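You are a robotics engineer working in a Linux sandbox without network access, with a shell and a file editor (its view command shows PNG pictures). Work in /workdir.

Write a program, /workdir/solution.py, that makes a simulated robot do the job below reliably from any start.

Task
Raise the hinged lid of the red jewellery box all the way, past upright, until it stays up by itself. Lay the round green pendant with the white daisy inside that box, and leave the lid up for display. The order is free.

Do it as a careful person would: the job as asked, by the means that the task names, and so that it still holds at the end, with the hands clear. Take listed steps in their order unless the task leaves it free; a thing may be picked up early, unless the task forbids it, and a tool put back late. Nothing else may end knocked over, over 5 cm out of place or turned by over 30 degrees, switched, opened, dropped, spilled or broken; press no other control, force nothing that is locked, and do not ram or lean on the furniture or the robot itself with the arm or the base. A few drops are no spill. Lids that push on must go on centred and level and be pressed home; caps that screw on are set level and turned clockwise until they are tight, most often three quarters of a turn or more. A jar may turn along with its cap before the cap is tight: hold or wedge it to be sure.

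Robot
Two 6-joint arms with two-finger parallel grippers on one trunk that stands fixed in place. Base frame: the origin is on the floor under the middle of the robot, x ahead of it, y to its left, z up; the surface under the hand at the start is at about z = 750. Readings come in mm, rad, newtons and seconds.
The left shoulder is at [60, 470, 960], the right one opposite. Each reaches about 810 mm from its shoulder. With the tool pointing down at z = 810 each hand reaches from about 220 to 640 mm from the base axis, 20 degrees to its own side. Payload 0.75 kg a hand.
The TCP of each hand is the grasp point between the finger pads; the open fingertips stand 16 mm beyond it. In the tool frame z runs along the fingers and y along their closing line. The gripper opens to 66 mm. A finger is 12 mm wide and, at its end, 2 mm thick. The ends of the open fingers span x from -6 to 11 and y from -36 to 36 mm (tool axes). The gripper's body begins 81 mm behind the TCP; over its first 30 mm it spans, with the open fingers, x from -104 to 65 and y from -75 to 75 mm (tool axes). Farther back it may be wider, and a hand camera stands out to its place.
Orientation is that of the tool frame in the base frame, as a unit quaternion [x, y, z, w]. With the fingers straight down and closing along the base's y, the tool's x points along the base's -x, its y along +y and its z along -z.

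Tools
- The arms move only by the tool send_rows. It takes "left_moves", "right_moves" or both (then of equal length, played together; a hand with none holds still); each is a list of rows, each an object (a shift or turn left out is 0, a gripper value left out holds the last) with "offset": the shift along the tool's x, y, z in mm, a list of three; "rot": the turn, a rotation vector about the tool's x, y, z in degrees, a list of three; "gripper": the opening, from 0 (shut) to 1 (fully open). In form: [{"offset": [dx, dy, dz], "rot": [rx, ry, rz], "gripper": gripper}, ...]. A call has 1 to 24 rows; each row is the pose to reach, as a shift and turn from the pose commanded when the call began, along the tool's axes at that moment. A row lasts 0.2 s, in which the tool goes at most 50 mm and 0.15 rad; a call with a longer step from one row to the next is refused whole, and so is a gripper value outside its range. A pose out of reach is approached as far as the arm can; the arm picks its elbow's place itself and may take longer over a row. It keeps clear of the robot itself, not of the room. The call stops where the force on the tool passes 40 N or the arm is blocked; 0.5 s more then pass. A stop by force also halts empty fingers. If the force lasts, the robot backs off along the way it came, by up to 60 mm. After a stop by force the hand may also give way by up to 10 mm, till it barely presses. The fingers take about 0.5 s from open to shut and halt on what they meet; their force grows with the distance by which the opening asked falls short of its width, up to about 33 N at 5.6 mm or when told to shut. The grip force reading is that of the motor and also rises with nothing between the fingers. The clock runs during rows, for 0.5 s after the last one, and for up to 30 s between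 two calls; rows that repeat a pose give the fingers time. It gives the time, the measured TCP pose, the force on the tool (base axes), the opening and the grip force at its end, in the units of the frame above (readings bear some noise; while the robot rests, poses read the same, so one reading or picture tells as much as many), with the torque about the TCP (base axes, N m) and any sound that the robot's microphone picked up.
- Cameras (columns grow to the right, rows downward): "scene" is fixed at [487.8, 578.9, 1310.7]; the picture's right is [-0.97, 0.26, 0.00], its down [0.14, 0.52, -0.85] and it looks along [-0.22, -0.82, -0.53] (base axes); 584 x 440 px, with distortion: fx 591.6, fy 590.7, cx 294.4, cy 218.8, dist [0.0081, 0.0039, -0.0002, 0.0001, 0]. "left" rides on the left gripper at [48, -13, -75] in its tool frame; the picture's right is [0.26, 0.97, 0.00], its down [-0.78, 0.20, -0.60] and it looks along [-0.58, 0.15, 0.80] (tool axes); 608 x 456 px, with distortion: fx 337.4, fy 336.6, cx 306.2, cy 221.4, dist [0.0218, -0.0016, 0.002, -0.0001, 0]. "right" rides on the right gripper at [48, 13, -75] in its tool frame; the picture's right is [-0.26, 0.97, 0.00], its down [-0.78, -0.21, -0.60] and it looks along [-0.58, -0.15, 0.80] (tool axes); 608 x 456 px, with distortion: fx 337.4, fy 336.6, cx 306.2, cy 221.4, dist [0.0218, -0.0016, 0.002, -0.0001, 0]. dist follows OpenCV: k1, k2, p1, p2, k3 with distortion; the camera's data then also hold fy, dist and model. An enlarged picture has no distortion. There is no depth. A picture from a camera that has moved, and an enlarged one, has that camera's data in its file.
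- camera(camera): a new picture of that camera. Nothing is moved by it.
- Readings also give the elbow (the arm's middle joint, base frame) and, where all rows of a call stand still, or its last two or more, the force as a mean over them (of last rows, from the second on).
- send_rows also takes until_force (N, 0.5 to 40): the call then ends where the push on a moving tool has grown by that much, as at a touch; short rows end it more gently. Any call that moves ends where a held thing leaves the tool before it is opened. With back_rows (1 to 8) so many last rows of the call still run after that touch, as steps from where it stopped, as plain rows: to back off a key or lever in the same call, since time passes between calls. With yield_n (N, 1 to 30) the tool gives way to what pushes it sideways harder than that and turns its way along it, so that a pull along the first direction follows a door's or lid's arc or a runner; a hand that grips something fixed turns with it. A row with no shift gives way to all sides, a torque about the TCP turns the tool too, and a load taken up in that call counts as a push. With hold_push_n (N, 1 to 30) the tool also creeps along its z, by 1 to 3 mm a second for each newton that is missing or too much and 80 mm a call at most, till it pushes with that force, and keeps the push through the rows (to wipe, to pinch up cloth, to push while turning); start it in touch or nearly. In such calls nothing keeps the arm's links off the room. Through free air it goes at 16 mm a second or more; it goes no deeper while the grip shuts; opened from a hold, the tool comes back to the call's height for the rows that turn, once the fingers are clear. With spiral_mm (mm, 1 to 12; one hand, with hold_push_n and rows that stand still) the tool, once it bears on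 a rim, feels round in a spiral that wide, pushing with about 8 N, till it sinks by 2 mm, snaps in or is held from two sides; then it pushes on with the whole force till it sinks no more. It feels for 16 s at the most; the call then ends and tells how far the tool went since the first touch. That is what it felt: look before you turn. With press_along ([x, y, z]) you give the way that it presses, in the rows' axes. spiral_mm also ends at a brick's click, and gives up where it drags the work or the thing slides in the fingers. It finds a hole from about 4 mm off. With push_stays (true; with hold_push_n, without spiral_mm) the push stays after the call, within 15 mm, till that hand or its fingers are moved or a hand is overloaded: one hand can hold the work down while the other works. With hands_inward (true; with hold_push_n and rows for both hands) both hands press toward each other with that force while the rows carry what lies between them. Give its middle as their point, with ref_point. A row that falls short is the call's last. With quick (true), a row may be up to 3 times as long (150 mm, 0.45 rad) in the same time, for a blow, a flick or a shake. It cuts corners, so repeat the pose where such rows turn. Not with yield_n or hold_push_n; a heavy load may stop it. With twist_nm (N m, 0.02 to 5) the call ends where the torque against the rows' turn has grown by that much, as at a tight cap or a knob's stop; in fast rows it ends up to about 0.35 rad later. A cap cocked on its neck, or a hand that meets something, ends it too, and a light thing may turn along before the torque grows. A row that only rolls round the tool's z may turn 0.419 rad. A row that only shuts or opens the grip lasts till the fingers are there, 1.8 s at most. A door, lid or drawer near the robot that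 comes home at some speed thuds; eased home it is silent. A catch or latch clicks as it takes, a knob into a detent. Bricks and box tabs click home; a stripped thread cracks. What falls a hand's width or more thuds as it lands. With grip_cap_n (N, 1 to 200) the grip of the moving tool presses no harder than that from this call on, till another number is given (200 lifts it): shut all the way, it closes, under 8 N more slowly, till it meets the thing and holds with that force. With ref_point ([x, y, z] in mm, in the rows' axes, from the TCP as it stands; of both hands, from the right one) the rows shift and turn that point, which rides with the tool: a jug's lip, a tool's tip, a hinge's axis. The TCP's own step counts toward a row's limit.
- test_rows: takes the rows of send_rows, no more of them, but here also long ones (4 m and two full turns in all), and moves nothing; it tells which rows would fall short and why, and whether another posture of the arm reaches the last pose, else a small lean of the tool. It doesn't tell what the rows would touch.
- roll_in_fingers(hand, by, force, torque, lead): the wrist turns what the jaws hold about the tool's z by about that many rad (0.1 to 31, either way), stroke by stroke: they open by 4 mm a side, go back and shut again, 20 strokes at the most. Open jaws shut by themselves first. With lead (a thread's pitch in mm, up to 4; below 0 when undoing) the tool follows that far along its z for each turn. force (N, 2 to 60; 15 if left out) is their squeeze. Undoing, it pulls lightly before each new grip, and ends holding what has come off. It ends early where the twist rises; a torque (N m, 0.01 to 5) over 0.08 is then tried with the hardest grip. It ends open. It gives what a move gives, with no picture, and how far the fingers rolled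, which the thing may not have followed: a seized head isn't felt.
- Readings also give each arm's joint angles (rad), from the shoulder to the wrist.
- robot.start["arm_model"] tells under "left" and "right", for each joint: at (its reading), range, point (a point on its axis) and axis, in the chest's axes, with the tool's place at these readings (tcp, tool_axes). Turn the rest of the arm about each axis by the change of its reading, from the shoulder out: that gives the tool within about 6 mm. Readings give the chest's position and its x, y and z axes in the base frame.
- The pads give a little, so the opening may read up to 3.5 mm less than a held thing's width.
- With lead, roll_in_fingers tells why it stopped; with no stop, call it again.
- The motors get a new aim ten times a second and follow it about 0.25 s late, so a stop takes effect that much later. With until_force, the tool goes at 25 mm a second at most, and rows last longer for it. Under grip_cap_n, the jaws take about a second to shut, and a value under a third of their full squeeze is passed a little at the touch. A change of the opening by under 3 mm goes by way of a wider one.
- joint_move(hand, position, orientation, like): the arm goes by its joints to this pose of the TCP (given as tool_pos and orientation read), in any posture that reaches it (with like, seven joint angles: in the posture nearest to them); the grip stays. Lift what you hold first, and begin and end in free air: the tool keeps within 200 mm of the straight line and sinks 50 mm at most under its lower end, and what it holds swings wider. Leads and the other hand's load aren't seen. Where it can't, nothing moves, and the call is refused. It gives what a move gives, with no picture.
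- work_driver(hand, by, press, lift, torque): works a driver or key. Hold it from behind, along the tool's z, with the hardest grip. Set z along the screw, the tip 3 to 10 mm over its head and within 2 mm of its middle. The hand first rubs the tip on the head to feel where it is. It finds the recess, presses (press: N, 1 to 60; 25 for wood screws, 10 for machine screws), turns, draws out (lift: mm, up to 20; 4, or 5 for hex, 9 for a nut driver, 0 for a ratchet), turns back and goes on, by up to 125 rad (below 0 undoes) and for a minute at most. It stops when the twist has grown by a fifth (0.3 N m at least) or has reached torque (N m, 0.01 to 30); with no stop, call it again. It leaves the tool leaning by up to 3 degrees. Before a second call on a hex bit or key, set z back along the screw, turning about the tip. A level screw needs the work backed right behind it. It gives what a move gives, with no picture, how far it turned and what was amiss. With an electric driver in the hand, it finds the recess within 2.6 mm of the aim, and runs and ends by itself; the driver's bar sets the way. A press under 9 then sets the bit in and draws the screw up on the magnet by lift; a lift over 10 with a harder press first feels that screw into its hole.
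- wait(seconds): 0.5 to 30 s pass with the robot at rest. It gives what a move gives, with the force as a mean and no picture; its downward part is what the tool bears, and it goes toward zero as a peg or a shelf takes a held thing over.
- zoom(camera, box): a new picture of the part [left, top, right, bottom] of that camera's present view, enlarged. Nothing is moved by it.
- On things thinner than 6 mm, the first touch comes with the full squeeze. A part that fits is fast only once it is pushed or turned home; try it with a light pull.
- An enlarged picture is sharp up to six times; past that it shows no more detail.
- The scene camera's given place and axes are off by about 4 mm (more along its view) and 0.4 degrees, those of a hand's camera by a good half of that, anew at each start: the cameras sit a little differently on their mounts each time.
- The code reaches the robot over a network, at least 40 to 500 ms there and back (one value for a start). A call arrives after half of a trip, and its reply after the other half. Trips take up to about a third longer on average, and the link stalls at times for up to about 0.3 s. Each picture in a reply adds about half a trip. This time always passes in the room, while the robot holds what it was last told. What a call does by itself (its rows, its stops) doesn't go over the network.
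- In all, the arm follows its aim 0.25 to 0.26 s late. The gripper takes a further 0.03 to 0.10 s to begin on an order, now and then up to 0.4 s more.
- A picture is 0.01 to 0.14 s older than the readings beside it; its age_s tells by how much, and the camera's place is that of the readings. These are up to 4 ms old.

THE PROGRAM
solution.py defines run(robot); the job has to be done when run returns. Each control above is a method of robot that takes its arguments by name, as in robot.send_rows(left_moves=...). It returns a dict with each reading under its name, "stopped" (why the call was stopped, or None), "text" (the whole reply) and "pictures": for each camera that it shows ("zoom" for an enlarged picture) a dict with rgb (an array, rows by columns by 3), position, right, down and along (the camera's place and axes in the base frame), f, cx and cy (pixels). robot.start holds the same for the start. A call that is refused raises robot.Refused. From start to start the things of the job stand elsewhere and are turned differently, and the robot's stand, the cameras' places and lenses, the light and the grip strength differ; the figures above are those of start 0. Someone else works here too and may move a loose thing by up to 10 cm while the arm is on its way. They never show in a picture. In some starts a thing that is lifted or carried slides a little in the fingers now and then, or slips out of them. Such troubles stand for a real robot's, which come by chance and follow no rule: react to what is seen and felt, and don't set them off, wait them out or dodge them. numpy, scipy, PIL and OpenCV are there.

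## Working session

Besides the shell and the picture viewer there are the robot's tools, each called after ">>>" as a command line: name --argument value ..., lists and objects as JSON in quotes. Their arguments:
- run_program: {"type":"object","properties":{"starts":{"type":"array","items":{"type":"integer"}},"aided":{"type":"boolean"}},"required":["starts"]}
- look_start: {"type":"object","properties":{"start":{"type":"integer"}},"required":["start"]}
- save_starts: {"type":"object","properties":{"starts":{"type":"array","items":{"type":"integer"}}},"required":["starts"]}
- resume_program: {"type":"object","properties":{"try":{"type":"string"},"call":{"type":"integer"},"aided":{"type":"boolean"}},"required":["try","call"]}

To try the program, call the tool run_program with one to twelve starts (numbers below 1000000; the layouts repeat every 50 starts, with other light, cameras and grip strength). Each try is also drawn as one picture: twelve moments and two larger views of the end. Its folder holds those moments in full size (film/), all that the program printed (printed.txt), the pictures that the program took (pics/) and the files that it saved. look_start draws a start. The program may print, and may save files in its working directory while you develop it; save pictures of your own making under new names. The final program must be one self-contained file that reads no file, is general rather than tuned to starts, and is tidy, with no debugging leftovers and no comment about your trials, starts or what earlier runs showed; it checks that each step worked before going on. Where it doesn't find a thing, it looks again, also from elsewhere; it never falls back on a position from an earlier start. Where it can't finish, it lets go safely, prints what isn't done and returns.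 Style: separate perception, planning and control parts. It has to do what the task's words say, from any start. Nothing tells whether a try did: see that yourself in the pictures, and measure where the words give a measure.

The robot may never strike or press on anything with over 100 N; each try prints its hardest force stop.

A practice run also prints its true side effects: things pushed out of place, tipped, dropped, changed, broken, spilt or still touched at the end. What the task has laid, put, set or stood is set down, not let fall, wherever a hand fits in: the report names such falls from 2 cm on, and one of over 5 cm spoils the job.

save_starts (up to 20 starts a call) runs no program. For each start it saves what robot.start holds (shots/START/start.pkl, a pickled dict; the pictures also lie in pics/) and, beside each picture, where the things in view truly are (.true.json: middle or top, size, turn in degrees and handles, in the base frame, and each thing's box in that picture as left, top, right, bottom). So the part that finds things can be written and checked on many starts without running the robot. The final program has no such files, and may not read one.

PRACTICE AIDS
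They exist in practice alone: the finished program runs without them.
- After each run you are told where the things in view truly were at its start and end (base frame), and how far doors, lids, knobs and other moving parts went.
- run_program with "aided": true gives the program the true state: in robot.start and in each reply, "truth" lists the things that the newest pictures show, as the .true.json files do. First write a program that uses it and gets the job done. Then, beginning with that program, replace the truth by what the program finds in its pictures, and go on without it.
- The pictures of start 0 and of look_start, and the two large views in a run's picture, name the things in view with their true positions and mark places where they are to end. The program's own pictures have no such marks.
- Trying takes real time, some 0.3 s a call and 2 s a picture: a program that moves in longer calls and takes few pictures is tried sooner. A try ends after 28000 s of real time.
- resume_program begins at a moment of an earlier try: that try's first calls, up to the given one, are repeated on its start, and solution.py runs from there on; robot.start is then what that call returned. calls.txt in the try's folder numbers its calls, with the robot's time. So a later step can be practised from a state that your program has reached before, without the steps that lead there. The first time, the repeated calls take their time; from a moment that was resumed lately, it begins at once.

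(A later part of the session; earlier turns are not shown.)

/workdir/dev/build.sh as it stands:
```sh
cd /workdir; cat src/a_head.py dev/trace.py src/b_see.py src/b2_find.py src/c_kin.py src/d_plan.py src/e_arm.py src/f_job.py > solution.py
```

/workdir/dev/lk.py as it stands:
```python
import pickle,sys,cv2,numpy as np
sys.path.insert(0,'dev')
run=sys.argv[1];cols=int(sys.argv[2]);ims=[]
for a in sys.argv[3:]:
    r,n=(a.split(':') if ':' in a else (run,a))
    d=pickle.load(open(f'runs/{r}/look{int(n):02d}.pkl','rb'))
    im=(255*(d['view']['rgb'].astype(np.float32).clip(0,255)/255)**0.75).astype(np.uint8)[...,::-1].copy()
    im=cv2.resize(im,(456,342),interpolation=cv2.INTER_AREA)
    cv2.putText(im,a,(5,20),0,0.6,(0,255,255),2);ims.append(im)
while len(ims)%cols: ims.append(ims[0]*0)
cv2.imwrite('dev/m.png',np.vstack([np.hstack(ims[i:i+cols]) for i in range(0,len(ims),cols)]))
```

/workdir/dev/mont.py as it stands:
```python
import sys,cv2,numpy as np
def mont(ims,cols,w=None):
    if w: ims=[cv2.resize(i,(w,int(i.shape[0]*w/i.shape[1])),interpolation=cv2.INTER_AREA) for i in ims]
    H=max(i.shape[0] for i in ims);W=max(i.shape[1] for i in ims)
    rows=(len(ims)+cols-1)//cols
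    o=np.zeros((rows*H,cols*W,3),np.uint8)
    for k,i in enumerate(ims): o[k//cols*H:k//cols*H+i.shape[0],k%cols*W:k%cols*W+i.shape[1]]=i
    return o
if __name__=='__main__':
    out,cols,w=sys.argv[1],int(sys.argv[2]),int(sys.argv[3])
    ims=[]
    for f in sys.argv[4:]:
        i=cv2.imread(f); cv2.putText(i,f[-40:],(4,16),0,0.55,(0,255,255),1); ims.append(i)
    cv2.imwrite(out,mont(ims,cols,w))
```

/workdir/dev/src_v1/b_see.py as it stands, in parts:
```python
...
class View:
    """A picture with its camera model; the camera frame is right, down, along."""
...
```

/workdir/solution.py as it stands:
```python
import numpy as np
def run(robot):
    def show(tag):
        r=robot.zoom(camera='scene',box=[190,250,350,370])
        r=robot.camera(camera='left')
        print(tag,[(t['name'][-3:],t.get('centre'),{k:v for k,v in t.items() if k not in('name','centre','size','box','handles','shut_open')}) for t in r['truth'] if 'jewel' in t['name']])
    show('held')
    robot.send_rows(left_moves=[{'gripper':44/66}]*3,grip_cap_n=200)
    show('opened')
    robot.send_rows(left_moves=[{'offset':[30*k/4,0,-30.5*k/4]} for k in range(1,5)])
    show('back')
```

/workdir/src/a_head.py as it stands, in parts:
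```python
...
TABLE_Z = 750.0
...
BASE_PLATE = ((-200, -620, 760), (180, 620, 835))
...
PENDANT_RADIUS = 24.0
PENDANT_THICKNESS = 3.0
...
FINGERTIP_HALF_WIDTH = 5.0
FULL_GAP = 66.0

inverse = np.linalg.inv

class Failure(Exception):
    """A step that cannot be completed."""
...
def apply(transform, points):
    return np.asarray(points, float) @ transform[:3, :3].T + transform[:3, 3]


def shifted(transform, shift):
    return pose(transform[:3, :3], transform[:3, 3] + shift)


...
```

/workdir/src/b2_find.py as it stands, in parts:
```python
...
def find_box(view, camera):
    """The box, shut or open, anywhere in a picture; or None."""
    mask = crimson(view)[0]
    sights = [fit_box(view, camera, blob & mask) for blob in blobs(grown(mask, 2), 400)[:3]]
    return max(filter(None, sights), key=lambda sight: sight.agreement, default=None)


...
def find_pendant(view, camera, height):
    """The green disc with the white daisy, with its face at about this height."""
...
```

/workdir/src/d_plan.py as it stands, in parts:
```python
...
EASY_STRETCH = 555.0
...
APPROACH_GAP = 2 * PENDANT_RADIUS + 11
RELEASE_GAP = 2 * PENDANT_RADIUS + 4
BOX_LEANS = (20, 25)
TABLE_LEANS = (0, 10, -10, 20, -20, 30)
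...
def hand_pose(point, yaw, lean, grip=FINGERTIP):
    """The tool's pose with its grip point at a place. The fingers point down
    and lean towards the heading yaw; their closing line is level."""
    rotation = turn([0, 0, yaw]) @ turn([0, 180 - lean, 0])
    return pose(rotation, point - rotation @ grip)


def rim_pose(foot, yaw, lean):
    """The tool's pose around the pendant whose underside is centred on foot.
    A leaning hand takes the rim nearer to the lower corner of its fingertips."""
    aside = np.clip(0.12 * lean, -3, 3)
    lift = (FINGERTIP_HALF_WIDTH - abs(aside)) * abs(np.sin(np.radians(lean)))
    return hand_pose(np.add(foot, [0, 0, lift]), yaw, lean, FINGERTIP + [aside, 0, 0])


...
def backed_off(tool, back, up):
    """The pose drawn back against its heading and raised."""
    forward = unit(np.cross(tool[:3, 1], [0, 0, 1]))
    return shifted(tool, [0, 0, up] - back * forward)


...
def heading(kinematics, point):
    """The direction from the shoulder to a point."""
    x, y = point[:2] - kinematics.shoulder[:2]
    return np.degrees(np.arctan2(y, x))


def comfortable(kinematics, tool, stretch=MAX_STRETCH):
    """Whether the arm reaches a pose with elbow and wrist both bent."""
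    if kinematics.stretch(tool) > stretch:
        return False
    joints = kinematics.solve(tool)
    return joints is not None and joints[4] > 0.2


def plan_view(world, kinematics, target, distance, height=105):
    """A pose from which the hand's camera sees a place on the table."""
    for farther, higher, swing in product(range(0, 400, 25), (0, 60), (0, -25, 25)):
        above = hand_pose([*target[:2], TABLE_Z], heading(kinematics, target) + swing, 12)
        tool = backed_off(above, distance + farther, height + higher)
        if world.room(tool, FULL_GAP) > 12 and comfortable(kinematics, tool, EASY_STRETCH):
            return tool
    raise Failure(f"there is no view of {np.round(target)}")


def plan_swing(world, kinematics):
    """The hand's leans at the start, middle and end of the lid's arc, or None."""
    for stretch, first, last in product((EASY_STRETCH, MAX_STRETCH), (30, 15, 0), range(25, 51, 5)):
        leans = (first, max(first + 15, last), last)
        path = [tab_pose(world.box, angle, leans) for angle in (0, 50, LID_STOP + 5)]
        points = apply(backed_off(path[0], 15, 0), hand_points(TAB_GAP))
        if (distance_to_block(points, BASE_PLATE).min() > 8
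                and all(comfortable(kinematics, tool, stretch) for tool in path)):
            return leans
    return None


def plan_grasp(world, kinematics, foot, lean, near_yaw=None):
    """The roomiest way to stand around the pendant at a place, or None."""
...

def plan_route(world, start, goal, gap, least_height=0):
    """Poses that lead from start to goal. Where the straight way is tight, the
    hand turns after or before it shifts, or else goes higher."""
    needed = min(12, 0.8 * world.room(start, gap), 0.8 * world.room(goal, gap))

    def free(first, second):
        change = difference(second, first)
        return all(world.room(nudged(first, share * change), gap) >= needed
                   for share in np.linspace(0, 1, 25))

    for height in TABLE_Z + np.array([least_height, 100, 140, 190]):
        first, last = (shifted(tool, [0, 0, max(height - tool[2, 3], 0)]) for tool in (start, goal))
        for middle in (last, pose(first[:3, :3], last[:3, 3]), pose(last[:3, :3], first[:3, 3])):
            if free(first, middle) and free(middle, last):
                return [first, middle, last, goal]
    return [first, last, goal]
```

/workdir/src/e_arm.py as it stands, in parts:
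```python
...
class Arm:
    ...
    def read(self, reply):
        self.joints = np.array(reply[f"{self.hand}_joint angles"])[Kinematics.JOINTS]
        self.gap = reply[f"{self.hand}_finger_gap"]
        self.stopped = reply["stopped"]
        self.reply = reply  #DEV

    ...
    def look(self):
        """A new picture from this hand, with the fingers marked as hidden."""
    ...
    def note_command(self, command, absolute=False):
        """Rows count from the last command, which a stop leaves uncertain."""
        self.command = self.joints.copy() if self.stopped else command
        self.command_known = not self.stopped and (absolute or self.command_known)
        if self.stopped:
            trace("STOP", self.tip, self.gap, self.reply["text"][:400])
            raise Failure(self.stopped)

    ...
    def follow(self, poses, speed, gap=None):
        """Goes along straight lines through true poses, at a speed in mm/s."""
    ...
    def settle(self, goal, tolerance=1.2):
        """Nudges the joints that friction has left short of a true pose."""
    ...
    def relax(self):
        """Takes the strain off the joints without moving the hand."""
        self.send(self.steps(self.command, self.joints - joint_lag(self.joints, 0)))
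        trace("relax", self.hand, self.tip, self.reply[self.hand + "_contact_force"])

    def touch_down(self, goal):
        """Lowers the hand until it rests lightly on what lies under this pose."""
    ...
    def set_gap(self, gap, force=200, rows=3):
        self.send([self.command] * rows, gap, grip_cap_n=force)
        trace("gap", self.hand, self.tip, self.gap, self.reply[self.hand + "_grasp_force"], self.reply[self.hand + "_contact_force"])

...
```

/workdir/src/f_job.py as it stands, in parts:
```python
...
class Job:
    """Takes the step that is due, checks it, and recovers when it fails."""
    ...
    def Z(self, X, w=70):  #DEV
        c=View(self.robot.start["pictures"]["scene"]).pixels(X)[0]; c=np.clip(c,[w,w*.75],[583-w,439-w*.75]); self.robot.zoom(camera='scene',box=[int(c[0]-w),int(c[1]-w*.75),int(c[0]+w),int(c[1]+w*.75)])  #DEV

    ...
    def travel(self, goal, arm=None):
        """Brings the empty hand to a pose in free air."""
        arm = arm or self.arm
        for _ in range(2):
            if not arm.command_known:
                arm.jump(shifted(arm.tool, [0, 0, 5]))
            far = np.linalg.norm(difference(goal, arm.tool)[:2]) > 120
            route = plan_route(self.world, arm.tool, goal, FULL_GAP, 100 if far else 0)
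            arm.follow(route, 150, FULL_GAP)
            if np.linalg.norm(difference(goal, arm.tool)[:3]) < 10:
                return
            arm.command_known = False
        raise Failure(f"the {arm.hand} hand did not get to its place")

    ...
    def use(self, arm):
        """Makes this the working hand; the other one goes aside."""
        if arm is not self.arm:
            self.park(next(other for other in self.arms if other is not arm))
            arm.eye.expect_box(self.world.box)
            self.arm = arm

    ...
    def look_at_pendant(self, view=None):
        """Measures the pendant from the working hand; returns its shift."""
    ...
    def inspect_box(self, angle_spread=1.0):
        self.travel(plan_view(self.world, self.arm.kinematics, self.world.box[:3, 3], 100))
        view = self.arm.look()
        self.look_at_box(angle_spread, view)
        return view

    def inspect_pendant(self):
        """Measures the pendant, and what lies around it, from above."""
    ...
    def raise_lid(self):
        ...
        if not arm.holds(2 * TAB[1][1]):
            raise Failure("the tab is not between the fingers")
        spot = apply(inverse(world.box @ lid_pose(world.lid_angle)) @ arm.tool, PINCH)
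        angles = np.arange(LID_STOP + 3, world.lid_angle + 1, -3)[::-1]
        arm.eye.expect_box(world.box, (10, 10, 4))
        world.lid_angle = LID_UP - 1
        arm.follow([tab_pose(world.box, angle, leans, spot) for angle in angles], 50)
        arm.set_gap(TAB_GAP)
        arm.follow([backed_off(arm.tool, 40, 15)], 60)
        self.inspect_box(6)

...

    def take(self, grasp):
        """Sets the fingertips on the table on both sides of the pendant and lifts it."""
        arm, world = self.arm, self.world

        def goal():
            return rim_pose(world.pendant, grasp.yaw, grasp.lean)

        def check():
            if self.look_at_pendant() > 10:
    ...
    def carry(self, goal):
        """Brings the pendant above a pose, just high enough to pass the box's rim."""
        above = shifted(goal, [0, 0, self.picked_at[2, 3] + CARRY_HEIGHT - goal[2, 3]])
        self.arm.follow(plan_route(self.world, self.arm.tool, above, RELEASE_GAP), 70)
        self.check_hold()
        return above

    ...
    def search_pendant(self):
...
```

View /workdir/dev/m.png

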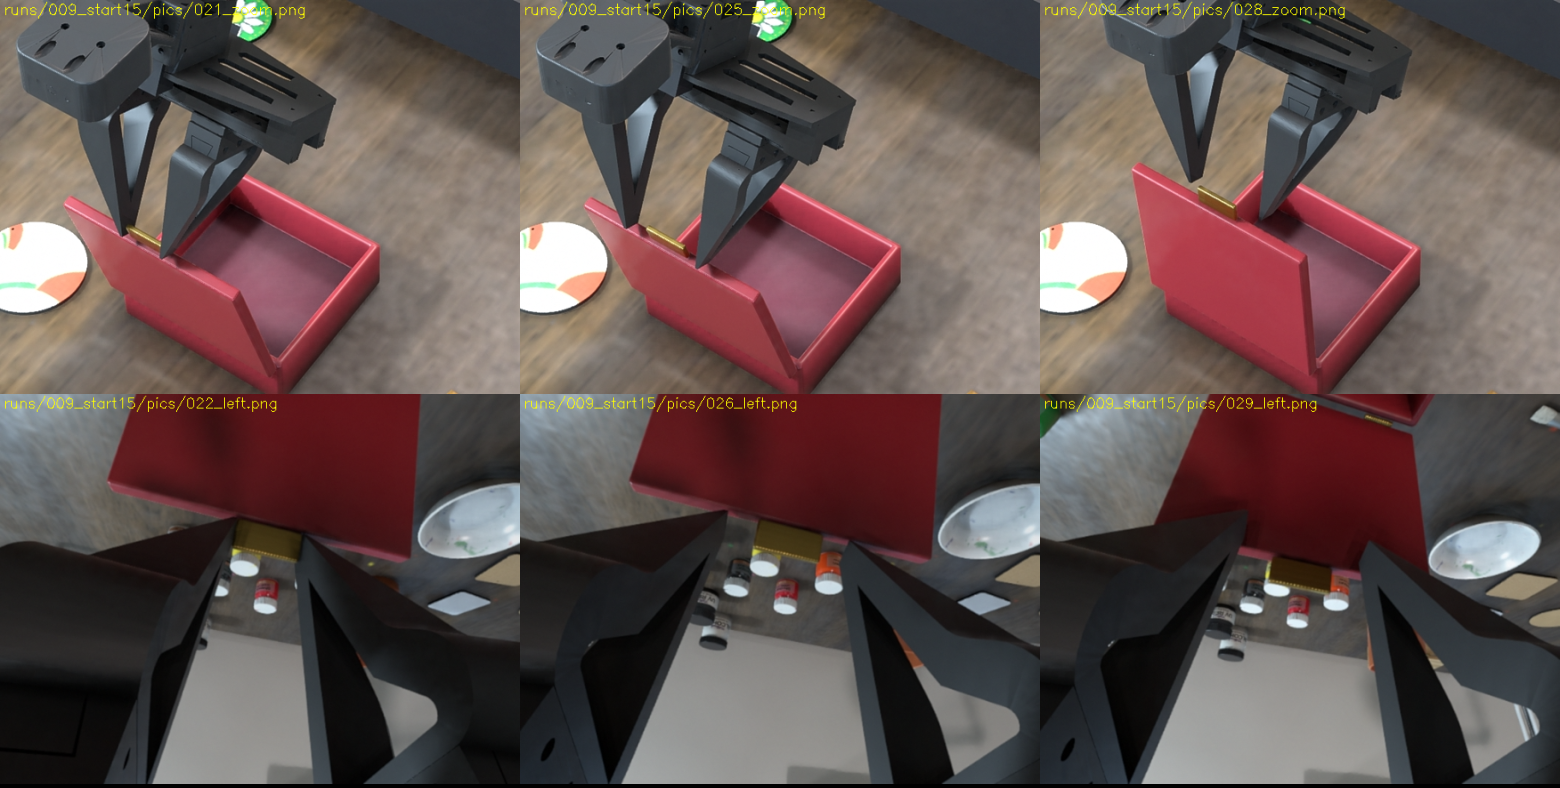

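```bash
cd /workdir && python3 - <<'E'
def sub(f,a,b):
    s=open(f).read(); assert s.count(a)==1,(f,a,s.count(a)); open(f,'w').write(s.replace(a,b))
open('dev/ed.py','w').write('''def sub(f,a,b):
    f='/workdir/src/'+f; s=open(f).read(); assert s.count(a)==1,(f,a,s.count(a)); open(f,'w').write(s.replace(a,b))
def between(f,a,b,new):
    f='/workdir/src/'+f; s=open(f).read(); i=s.index(a); j=s.index(b,i+1) if b else len(s); open(f,'w').write(s[:i]+new+s[j:])
''')
exec(open('dev/ed.py').read())
between('d_plan.py','def plan_view','def plan_swing','''def plan_view(world, kinematics, target, distance, height=105):
    """A pose from which the hand's camera sees a place on the table, with the
    base plate out of the line of sight."""
    for farther, higher, swing in product(range(0, 400, 25), (0, 60), (0, -25, 25, -50, 50, -75, 75)):
        above = hand_pose([*target[:2], TABLE_Z], heading(kinematics, target) + swing, 12)
        tool = backed_off(above, distance + farther, height + higher)
        if (apply(tool, HAND_CAMERA)[0] > BASE_PLATE[1][0] + 70 and world.room(tool, FULL_GAP) > 12
                and comfortable(kinematics, tool, EASY_STRETCH)):
            return tool
    raise Failure(f"there is no view of {np.round(target)}")


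''')
sub('a_head.py','FULL_GAP = 66.0\n','FULL_GAP = 66.0\nHAND_CAMERA = np.array([48.0, 0.0, -75.0])\n')
sub('d_plan.py','def plan_route(world, start, goal, gap, least_height=0):','''def plan_pull(world, kinematics):
    """The shut hand's pose with its tips on the front of a pendant that lies
    too near the base plate to be gripped, or None."""
    spot = world.pendant + [PENDANT_RADIUS - 7, 0, PENDANT_THICKNESS]
    straight = heading(kinematics, spot)
    options = []
    for swing, lean in product(range(-120, 121, 10), (10, 20, 30, 40)):
        room = world.room(rim_pose(spot, straight + swing, lean), 0)
        options.append((min(room, 12) - 0.02 * (abs(swing) + lean), room, swing, lean))
    for _, room, swing, lean in sorted(options, reverse=True):
        tool = rim_pose(spot, straight + swing, lean)
        if room > -3 and all(comfortable(kinematics, shifted(tool, [x, 0, 0])) for x in (0, PULL)):
            return tool
    return None


def plan_route(world, start, goal, gap, margin, least_height=0):''')
sub('d_plan.py','needed = min(12, 0.8 * world.room(start, gap), 0.8 * world.room(goal, gap))','needed = min(margin, world.room(start, gap) - 1, world.room(goal, gap) - 1)')
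sub('d_plan.py','BOX_LEANS =','PULL = 55.0\nBOX_LEANS =')
sub('f_job.py','goal, FULL_GAP, 100 if far else 0)','goal, FULL_GAP, 12, 100 if far else 0)')
sub('f_job.py','above, RELEASE_GAP), 70)','above, RELEASE_GAP, 4), 70)')
sub('f_job.py','arm.follow([backed_off(arm.tool, 40, 15)], 60)','arm.follow([backed_off(arm.tool, -1, 16), backed_off(arm.tool, 35, 28)], 30)')
sub('f_job.py','    def take(self, grasp):','''    def pull_out(self):
        """Slides the pendant away from the base plate with the shut fingertips."""
        arm, world = self.arm, self.world
        press = plan_pull(world, arm.kinematics)
        if press is None:
            raise Failure("the pendant is out of reach")
        self.travel(shifted(press, [35, 0, 25]))
        before = world.pendant
        if self.look_at_pendant() > 10:
            raise Failure("the pendant has moved")
        press = shifted(press, world.pendant - before)
        arm.set_gap(0, 5)
        arm.follow([shifted(press, [0, 0, 4]), shifted(press, [0, 0, -3])], 20)
        arm.look(); self.Z(arm.tip, 60)  #DEV
        arm.follow([shifted(press, [PULL, 0, -3])], 25)
        arm.look(); self.Z(arm.tip, 60)  #DEV
        arm.follow([shifted(press, [PULL, 0, 30])], 40)
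        world.pendant = world.pendant + [PULL, 0, 0]

    def take(self, grasp):''')
sub('e_arm.py','self.reply["text"][:400])','self.reply[self.hand + "_contact_force"])')
E
sh dev/build.sh; cat >> solution.py <<'E'

def run(robot):
    job=Job(robot); w=job.world
    scene = View(robot.start["pictures"]["scene"])
    w.box = find_box(scene, scene.pose).pose
    w.pendant = find_pendant(scene, scene.pose, TABLE_Z + 3).middle - [0, 0, 3]
    job.use(job.arms[1]); job.inspect_box(); job.inspect_pendant()
    g=plan_grasp(w,job.arm.kinematics,w.pendant,20)
    job.travel(backed_off(rim_pose(w.pendant,g.yaw,20),0,20))
    robot.wait(seconds=2)
    job.search_pendant(); job.inspect_pendant(); job.pull_out(); job.inspect_pendant()
E
```

```text
(no output)
```

>>> run_program --starts '[15]' --aided true

```text
start 15: the program ran to its end; ended at 48 s after 25 calls; force stops 0; side effects: box red lid was not taken as far as it goes; picture: runs/010_start15/film.png
truly, at the start (base frame, mm): red jewellery box lid middle [389.0, 120.0, 788.0], turned to -0.0 degrees (shut 0.0, open 105.0); daisy pendant middle [216.0, -24.0, 751.0], turned 159.0 degrees; red jewellery box inside top [390.0, 120.0, 755.0], turned -90.0 degrees; flat paint brush middle [405.0, 335.0, 754.0], turned -98.0 degrees; half-painted pendant middle [450.0, -1.0, 751.0], turned -90.0 degrees; red jewellery box middle [390.0, 120.0, 767.0], turned -90.0 degrees; resin brush middle [438.0, 335.0, 753.0], turned -94.0 degrees; green paint jar middle [518.0, -70.0, 768.0], turned -98.0 degrees; fine paint brush middle [486.0, -120.0, 753.0], turned 117.0 degrees; green paint jar lid middle [502.0, -97.0, 755.0], turned -90.0 degrees; mixing dish middle [540.0, 300.0, 763.0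], turned -60.0 degrees; blue paint jar lid middle [525.0, -275.0, 785.0], turned -80.0 degrees; yellow pendant middle [480.0, 560.0, 805.0], turned -90.0 degrees; banding wheel middle [480.0, 560.0, 798.0], turned to -0.0 degrees (shut 0.0, open 360.0)
truly, at the end (base frame, mm): red jewellery box lid middle [389.0, 120.0, 788.0], turned to -0.0 degrees (shut 0.0, open 105.0); daisy pendant middle [223.0, -22.0, 751.0], turned 160.0 degrees; red jewellery box inside top [390.0, 120.0, 755.0], turned -90.0 degrees; half-painted pendant middle [450.0, -1.0, 751.0], turned -90.0 degrees; fine paint brush middle [486.0, -120.0, 753.0], turned 117.0 degrees; green paint jar lid middle [502.0, -97.0, 755.0], turned -90.0 degrees; red jewellery box middle [390.0, 120.0, 767.0], turned -90.0 degrees; flat paint brush middle [405.0, 335.0, 754.0], turned -98.0 degrees; green paint jar middle [518.0, -70.0, 768.0], turned -98.0 degrees; resin brush middle [438.0, 335.0, 753.0], turned -94.0 degrees; yellow pendant middle [480.0, 560.0, 805.0], turned -90.0 degrees; banding wheel middle [480.0, 560.0, 798.0], turned to -0.0 degrees (shut 0.0, open 360.0); wooden liner brush middle [415.0, -345.0, 753.0], turned 103.0 degrees; blue paint jar lid middle [525.0, -275.0, 785.0], turned -80.0 degrees; pencil middle [380.0, 620.0, 754.0], turned -86.0 degrees; blue paint jar middle [525.0, -275.0, 768.0], turned -80.0 degrees
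truly, parts that move: red jewellery box lid turns from 0 (shut) to 105 (open) degrees: -0 at the start, -0 to -0 on the way, -0 at the end; banding wheel turns from 0 (shut) to 360 (open) degrees: -0 at the start, -0 to -0 on the way, -0 at the end
```

```bash
cd /workdir && cut -c1-130 runs/010_start15/trace.txt | tail -24; python3 dev/mont.py dev/m.png 4 420 $(ls runs/010_start15/pics/*zoom.png) $(ls runs/010_start15/pics/*right.png | tail -3 | head -2)
```

```text
follow right [342.9 33.1 855.3] [-0.1 -0.6 -0.3 -0.1 0.1 0.2] 66.00 [1.8 3.1 6.2] 545.81
look 0 right 9.70 [342.3 33.5 854.9]
box 0.99 0.99 2.47 0.51 0 [-0.9 0.2 0.2 -0.5 1.1 4.9 391.1 115.8 0.5 750.1] [0.0 0.0 -0.0 -0.0 -0.0 -0.1]
follow right [250.0 -72.9 853.6] [-0.3 -0.9 1.4 0.2 -0.1 0.2] 66.00 [8.4 14.1 -4.8] 432.19
look 1 right 14.20 [250.4 -71.4 854.5]
pendant 1.00 1.36 [217.8 -28.2 753.9] [-0.5 0.2 0.3 -1.7 0.9 6.0 392.5 115.6 0.5 750.9] [-0.0 0.0 -0.4 -0.1 -0.0 -0.0]
follow right [216.2 -27.8 773.9] [-0.6 0.1 -1.3 -0.3 0.3 0.0] 66.00 [-7.3 -15.9 3.0] 484.99
follow right [272.6 -122.6 919.3] [-0.4 -0.0 0.7 0.2 0.2 -0.3] 66.00 [7.8 13.1 -2.0] 425.99
look 2 right 24.30 [272.9 -121.7 919.7]
follow right [247.9 -81.6 853.9] [0.4 -0.1 1.1 0.1 0.1 0.1] 66.00 [-6.1 -11.3 3.1] 423.70
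look 3 right 26.50 [248.1 -79.8 854.4]
pendant 1.00 0.30 [217.3 -28.5 753.8] [-0.4 0.2 0.3 -1.8 0.9 6.1 392.4 115.5 0.4 750.8] [0.0 0.0 -0.1 -0.0 -0.0 -0.0]
follow right [267.3 -26.4 782.2] [0.1 -1.0 -1.7 0.1 0.3 0.1] 66.00 [-10.2 -13.9 2.6] 487.26
look 4 right 29.30 [267.4 -25.7 782.4]
pendant 1.00 0.67 [216.5 -29.2 753.7] [-0.3 0.1 0.3 -1.8 1.1 6.4 391.4 115.1 0.3 750.7] [0.0 0.0 0.2 -0.0 0.0 -0.0]
gap right [266.8 -26.9 781.5] 0.10 0.00 [0.3 -0.7 1.5]
follow right [231.1 -26.2 754.7] [0.5 -1.7 -2.3 -0.5 0.0 -0.0] 0.10 [1.0 -2.4 9.2] 466.74
look 5 right 38.00 [231.3 -25.4 755.3]
follow right [286.6 -28.6 752.7] [-0.0 0.6 -0.3 -0.0 0.1 -0.2] 0.10 [-12.0 -14.5 3.0] 496.13
look 6 right 41.40 [286.9 -27.0 753.4]
follow right [288.2 -27.8 786.7] [-1.6 -0.2 -1.4 -0.1 0.1 0.1] 0.10 [-2.1 -2.0 -8.1] 498.05
follow right [271.7 -88.8 854.8] [-0.8 -0.4 0.2 -0.0 0.1 -0.1] 65.90 [9.3 13.3 -3.4] 413.92
look 7 right 47.70 [271.9 -88.2 855.4]
pendant 1.00 0.04 [222.4 -27.5 753.7] [-0.3 0.1 0.3 -1.8 1.1 6.4 391.4 115.1 0.3 750.7] [0.0 0.0 -0.0 -0.0 0.0 -0.0]
```

View /workdir/dev/m.png

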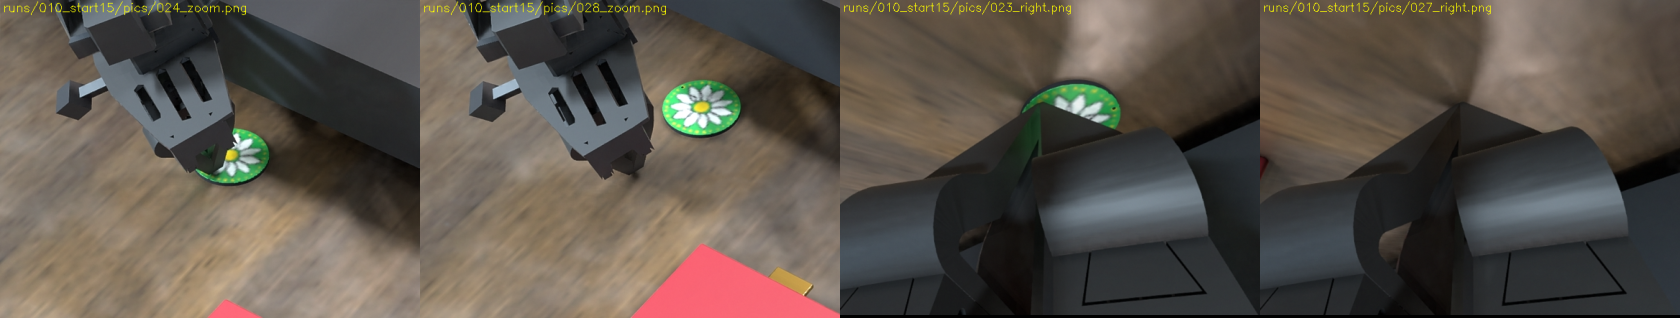

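```bash
cd /workdir && sh dev/build.sh; cat >> solution.py <<'E'

def run(robot):
    job=Job(robot); w=job.world
    scene = View(robot.start["pictures"]["scene"])
    w.box = find_box(scene, scene.pose).pose
    w.pendant = find_pendant(scene, scene.pose, TABLE_Z + 3).middle - [0, 0, 3]
    job.use(job.arms[1]); job.inspect_box(); job.inspect_pendant()
    arm=job.arm
    for off in (10,14,18,21):
        def goal(): return backed_off(rim_pose(w.pendant,175,25),off,0)
        job.travel(backed_off(goal(),15,15)); robot.wait(seconds=1.5); job.look_at_pendant()
        arm.follow([backed_off(goal(),0,5)],25,APPROACH_GAP); arm.settle(backed_off(goal(),0,4.5),1.5); arm.touch_down(goal())
        job.look_at_pendant(); p0=w.pendant.copy()
        arm.set_gap(0,10,6); g=arm.gap; job.Z(arm.tip,50)
        try: arm.follow([backed_off(arm.tool,15,2)],25)
        except Failure as e: print(e)
        g2=arm.gap
        arm.set_gap(APPROACH_GAP); arm.follow([backed_off(arm.tool,10,15)],25); job.look_at_pendant()
        print(off,g,g2,np.round(w.pendant-p0,1))
E
```

```text
(no output)
```

>>> run_program --starts '[15]' --aided true

```text
start 15: the program ran to its end; ended at 99 s after 65 calls; force stops 0; side effects: box red lid was not taken as far as it goes; picture: runs/011_start15/film.png
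truly, at the start (base frame, mm): red jewellery box lid middle [389.0, 120.0, 788.0], turned to -0.0 degrees (shut 0.0, open 105.0); daisy pendant middle [216.0, -24.0, 751.0], turned 159.0 degrees; red jewellery box inside top [390.0, 120.0, 755.0], turned -90.0 degrees; flat paint brush middle [405.0, 335.0, 754.0], turned -98.0 degrees; half-painted pendant middle [450.0, -1.0, 751.0], turned -90.0 degrees; red jewellery box middle [390.0, 120.0, 767.0], turned -90.0 degrees; resin brush middle [438.0, 335.0, 753.0], turned -94.0 degrees; green paint jar middle [518.0, -70.0, 768.0], turned -98.0 degrees; fine paint brush middle [486.0, -120.0, 753.0], turned 117.0 degrees; green paint jar lid middle [502.0, -97.0, 755.0], turned -90.0 degrees; mixing dish middle [540.0, 300.0, 763.0], turned -60.0 degrees; blue paint jar lid middle [525.0, -275.0, 785.0], turned -80.0 degrees; yellow pendant middle [480.0, 560.0, 805.0], turned -90.0 degrees; banding wheel middle [480.0, 560.0, 798.0], turned to -0.0 degrees (shut 0.0, open 360.0)
truly, at the end (base frame, mm): red jewellery box lid middle [389.0, 120.0, 788.0], turned to -0.0 degrees (shut 0.0, open 105.0); daisy pendant middle [176.0, 58.0, 751.0], turned 157.0 degrees; red jewellery box inside top [390.0, 120.0, 755.0], turned -90.0 degrees; red jewellery box middle [390.0, 120.0, 767.0], turned -90.0 degrees; half-painted pendant middle [450.0, -1.0, 751.0], turned -90.0 degrees; flat paint brush middle [405.0, 335.0, 754.0], turned -98.0 degrees; resin brush middle [438.0, 335.0, 753.0], turned -94.0 degrees; yellow pendant middle [480.0, 560.0, 805.0], turned -90.0 degrees; banding wheel middle [480.0, 560.0, 798.0], turned to -0.0 degrees (shut 0.0, open 360.0); green paint jar lid middle [502.0, -97.0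, 755.0], turned -90.0 degrees; green paint jar middle [518.0, -70.0, 768.0], turned -98.0 degrees; fine paint brush middle [486.0, -120.0, 753.0], turned 117.0 degrees; pencil middle [380.0, 620.0, 754.0], turned -86.0 degrees; banding wheel base middle [480.0, 560.0, 768.0], turned -90.0 degrees; mixing dish middle [540.0, 300.0, 763.0], turned -60.0 degrees; square pendant blank middle [600.0, 410.0, 752.0], turned -84.0 degrees
truly, parts that move: red jewellery box lid turns from 0 (shut) to 105 (open) degrees: -0 at the start, -0 to -0 on the way, -0 at the end; banding wheel turns from 0 (shut) to 360 (open) degrees: -0 at the start, -0 to -0 on the way, -0 at the end
10 0.0 0.0 [-0.9 13.5  0. ]
14 0.2 0.2 [-1.4  7.7  0. ]
18 0.0 0.0 [-2.1  1.6 -0. ]
21 0.0 0.0 [-1.5  2.  -0. ]
```

```bash
cd /workdir && cut -c1-130 runs/011_start15/trace.txt | sed -n 7,45p; python3 dev/lk.py 011_start15 4 2 3 4 6; cp dev/m.png dev/m1.png; python3 dev/mont.py dev/m2.png 4 456 $(ls runs/011_start15/pics/*zoom.png); python3 -c "
import cv2,numpy as np
cv2.imwrite('dev/m.png',np.vstack([cv2.imread('dev/m1.png'),cv2.imread('dev/m2.png')]))"
```

```text
follow right [249.6 -73.6 854.3] [0.1 -0.2 0.7 0.0 0.2 0.2] 66.00 [9.3 13.2 -4.2] 430.83
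look 1 right 13.90 [249.8 -72.3 854.7]
pendant 1.00 1.47 [217.6 -28.3 753.9] [-0.5 0.1 0.3 -1.7 0.9 6.0 392.5 115.5 0.5 750.9] [-0.0 0.0 -0.5 -0.1 -0.0 0.0]
follow right [240.5 -30.5 769.7] [-0.6 0.4 -1.8 -0.5 0.3 -0.1] 66.00 [-7.1 -13.3 2.9] 506.92
look 2 right 17.90 [240.6 -29.2 769.9]
pendant 1.00 0.65 [186.0 26.0 753.5] [-0.3 0.1 0.3 -2.0 1.0 6.6 391.8 115.7 0.3 750.5] [0.0 0.0 -0.0 -0.1 -0.0 -0.0]
follow right [193.3 26.2 759.0] [0.0 -0.8 -1.4 -0.2 0.1 0.1] 58.60 [-8.7 -18.9 3.4] 535.43
settle right [192.5 27.1 757.8] [0.8 -1.7 -0.7 -0.1 0.0 -0.1]
settle right [193.8 27.3 758.7] [-0.4 -1.8 -1.6 -0.4 0.2 -0.3]
settle right [193.2 25.0 758.1] [0.1 0.3 -1.1 -0.1 0.2 -0.1]
follow right [194.6 27.5 752.6] [-1.1 -2.0 -2.0 -0.6 0.5 0.3] 59.00 [-8.9 -20.5 4.6] 535.43
relax right [194.6 26.9 752.5] [0.3 -0.3 -0.7]
look 3 right 28.80 [194.4 28.2 752.8]
pendant 0.99 0.63 [184.5 27.4 753.3] [-0.2 0.1 0.3 -2.1 1.1 6.8 391.2 115.6 0.2 750.3] [0.0 0.0 0.0 -0.1 0.0 -0.0]
gap right [195.2 28.4 755.3] 0.00 10.00 [0.9 -1.6 -0.2]
follow right [211.3 28.0 758.7] [-1.0 -1.0 -1.5 -0.1 0.3 0.1] 0.00 [-9.8 -19.4 3.1] 540.69
gap right [211.7 28.0 758.0] 59.30 0.00 [-1.9 -4.6 3.1]
follow right [222.7 28.6 774.7] [-1.0 -1.5 -1.7 -0.2 0.3 0.2] 59.30 [-1.2 -2.1 -8.5] 545.14
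look 4 right 39.80 [222.7 29.8 775.4]
pendant 1.00 0.15 [183.6 40.9 753.3] [-0.2 0.1 0.3 -2.0 1.0 6.8 391.1 115.6 0.2 750.3] [-0.0 -0.0 -0.0 0.0 0.0 0.0]
follow right [211.1 40.0 768.9] [-1.2 -1.4 -1.5 -0.1 0.3 0.1] 66.20 [-10.6 -19.7 3.5] 555.59
look 5 right 41.60 [211.2 41.3 769.4]
pendant 1.00 0.26 [183.3 41.2 753.4] [-0.2 0.1 0.3 -2.0 1.0 6.8 391.1 115.7 0.2 750.4] [0.0 -0.0 0.1 0.0 0.0 0.0]
follow right [195.3 40.9 759.6] [-0.7 -0.7 -2.2 -0.2 0.1 -0.0] 58.80 [11.8 23.5 -6.5] 549.82
settle right [194.4 39.4 756.5] [0.1 0.9 0.5 -0.1 0.1 0.1]
follow right [193.8 40.0 752.5] [0.8 0.3 -2.0 -0.2 0.2 0.1] 59.20 [-7.5 -19.4 7.4] 548.28
relax right [195.2 41.1 753.1] [6.5 12.5 -2.0]
look 6 right 48.80 [195.1 41.6 753.2]
pendant 1.00 0.37 [182.7 41.4 753.3] [-0.2 0.2 0.3 -2.0 1.1 6.8 391.0 115.6 0.2 750.3] [-0.0 0.0 -0.1 -0.1 -0.0 -0.0]
gap right [196.2 41.8 756.0] 0.20 0.40 [4.2 8.9 -0.3]
follow right [211.3 41.2 758.7] [-0.1 -0.7 -0.8 -0.1 0.3 0.0] 0.20 [-11.0 -21.9 3.8] 553.67
gap right [212.7 41.4 759.2] 59.20 0.20 [-0.7 -0.2 2.9]
follow right [224.0 41.7 776.9] [-1.1 -1.0 -2.8 -0.5 0.6 0.4] 59.20 [-2.2 -1.6 -7.4] 556.22
look 7 right 59.80 [223.5 42.3 776.8]
pendant 1.00 0.32 [181.3 49.1 753.3] [-0.2 0.1 0.3 -2.0 1.1 6.8 391.0 115.7 0.2 750.3] [0.0 -0.0 0.2 0.0 0.0 0.0]
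follow right [211.9 47.1 771.4] [-0.3 -0.6 -3.9 -0.3 0.1 0.1] 65.90 [-9.0 -22.1 2.7] 562.11
look 8 right 61.50 [211.3 49.0 771.7]
pendant 1.00 0.19 [181.3 49.7 753.3] [-0.2 0.1 0.3 -2.0 1.1 6.8 390.9 115.7 0.2 750.3] [-0.0 -0.0 -0.0 0.0 0.0 0.0]
follow right [195.6 46.6 754.8] [0.9 1.8 2.7 0.3 0.1 0.2] 58.90 [-7.4 -18.5 2.8] 556.45
```

View /workdir/dev/m.png

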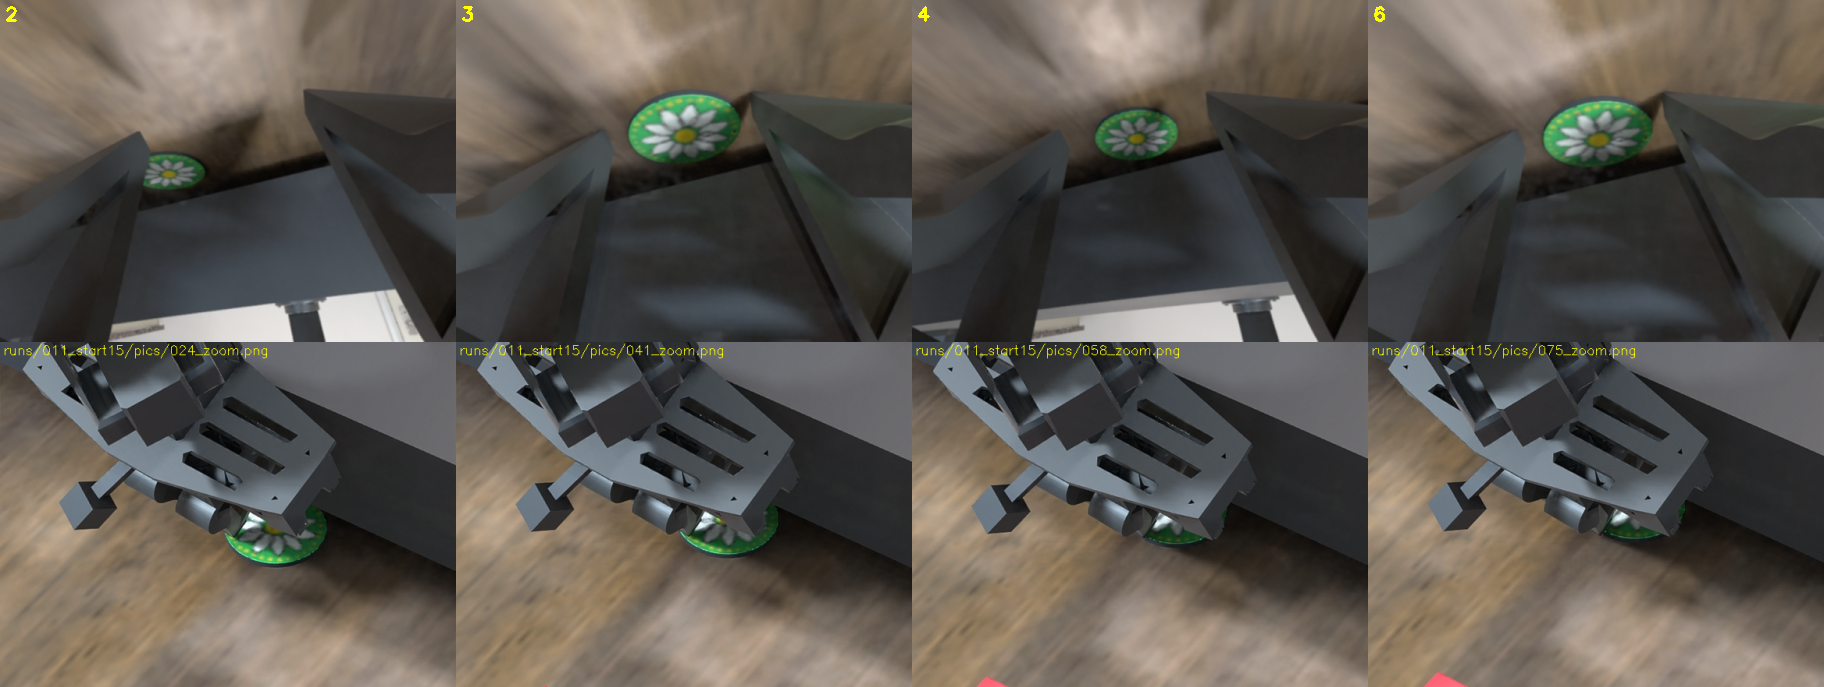

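```bash
cd /workdir && sh dev/build.sh; cat >> solution.py <<'E'

def run(robot):
    job=Job(robot); w=job.world
    scene = View(robot.start["pictures"]["scene"])
    w.box = find_box(scene, scene.pose).pose
    w.pendant = find_pendant(scene, scene.pose, TABLE_Z + 3).middle - [0, 0, 3]
    job.use(job.arms[1]); job.inspect_box(); job.inspect_pendant()
    arm=job.arm
    job.travel(backed_off(rim_pose(w.pendant,175,25),25,15)); robot.wait(seconds=1.5); job.look_at_pendant()
    print(w.pendant)
    for lean,depth in ((30,3),(30,6),(45,4)):
        press=rim_pose(w.pendant+[14,0,3],180,lean); p0=w.pendant.copy()
        arm.follow([shifted(press,[0,0,8])],25); arm.set_gap(0)
        try: arm.follow([shifted(press,[0,0,-depth]),shifted(press,[12,0,-depth])],15)
        except Failure as e: print(e)
        arm.follow([backed_off(arm.tool,0,10),backed_off(arm.tool,10,15)],25); arm.set_gap(66); job.look_at_pendant()
        print('drag',lean,depth,np.round(w.pendant-p0,1))
    for off in (12,8,4):
        def goal(): return backed_off(rim_pose(w.pendant,180,45),off,0)
        job.travel(backed_off(goal(),5,15)); job.look_at_pendant()
        arm.follow([backed_off(goal(),0,5)],25,APPROACH_GAP); arm.settle(backed_off(goal(),0,4.5),1.5); arm.touch_down(shifted(goal(),[0,0,-1]))
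        job.look_at_pendant(); p0=w.pendant.copy()
        arm.set_gap(0,8,6); g=arm.gap
        try: arm.follow([backed_off(arm.tool,8,2)],25)
        except Failure as e: print(e)
        g2=arm.gap
        arm.set_gap(APPROACH_GAP); arm.follow([backed_off(arm.tool,5,15)],25); job.look_at_pendant()
        print(off,g,g2,np.round(w.pendant-p0,1))
E
```

```text
(no output)
```

>>> run_program --starts '[15]' --aided true

```text
start 15: the program ran to its end; ended at 101 s after 67 calls; force stops 0; side effects: box red lid was not taken as far as it goes; picture: runs/012_start15/film.png
truly, at the start (base frame, mm): red jewellery box lid middle [389.0, 120.0, 788.0], turned to -0.0 degrees (shut 0.0, open 105.0); daisy pendant middle [216.0, -24.0, 751.0], turned 159.0 degrees; red jewellery box inside top [390.0, 120.0, 755.0], turned -90.0 degrees; flat paint brush middle [405.0, 335.0, 754.0], turned -98.0 degrees; half-painted pendant middle [450.0, -1.0, 751.0], turned -90.0 degrees; red jewellery box middle [390.0, 120.0, 767.0], turned -90.0 degrees; resin brush middle [438.0, 335.0, 753.0], turned -94.0 degrees; green paint jar middle [518.0, -70.0, 768.0], turned -98.0 degrees; fine paint brush middle [486.0, -120.0, 753.0], turned 117.0 degrees; green paint jar lid middle [502.0, -97.0, 755.0], turned -90.0 degrees; mixing dish middle [540.0, 300.0, 763.0], turned -60.0 degrees; blue paint jar lid middle [525.0, -275.0, 785.0], turned -80.0 degrees; yellow pendant middle [480.0, 560.0, 805.0], turned -90.0 degrees; banding wheel middle [480.0, 560.0, 798.0], turned to -0.0 degrees (shut 0.0, open 360.0)
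truly, at the end (base frame, mm): red jewellery box lid middle [389.0, 120.0, 788.0], turned to -0.0 degrees (shut 0.0, open 105.0); daisy pendant middle [196.0, -6.0, 751.0], turned 145.0 degrees; red jewellery box inside top [390.0, 120.0, 755.0], turned -90.0 degrees; red jewellery box middle [390.0, 120.0, 767.0], turned -90.0 degrees; half-painted pendant middle [450.0, -1.0, 751.0], turned -90.0 degrees; flat paint brush middle [405.0, 335.0, 754.0], turned -98.0 degrees; fine paint brush middle [486.0, -120.0, 753.0], turned 117.0 degrees; green paint jar lid middle [502.0, -97.0, 755.0], turned -90.0 degrees; green paint jar middle [518.0, -70.0, 768.0], turned -98.0 degrees; resin brush middle [438.0, 335.0, 753.0], turned -94.0 degrees; yellow pendant middle [480.0, 560.0, 805.0], turned -90.0 degrees; banding wheel middle [480.0, 560.0, 798.0], turned to -0.0 degrees (shut 0.0, open 360.0); pencil middle [380.0, 620.0, 754.0], turned -86.0 degrees; banding wheel base middle [480.0, 560.0, 768.0], turned -90.0 degrees; mixing dish middle [540.0, 300.0, 763.0], turned -60.0 degrees; wooden liner brush middle [415.0, -345.0, 753.0], turned 103.0 degrees
truly, parts that move: red jewellery box lid turns from 0 (shut) to 105 (open) degrees: -0 at the start, -0 to -0 on the way, -0 at the end; banding wheel turns from 0 (shut) to 360 (open) degrees: -0 at the start, -0 to -0 on the way, -0 at the end
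[216.21839812 -28.0123448  750.425648  ]
drag 30 3 [ 6.1  0.7 -0.1]
drag 30 6 [ 8.9  1.5 -0. ]
drag 45 4 [8.2 0.2 0.1]
12 0.0 0.0 [-8.1  4.5  0. ]
8 0.0 0.0 [-15.1   3.    0. ]
4 0.0 0.0 [-18.    5.8  -0. ]
```

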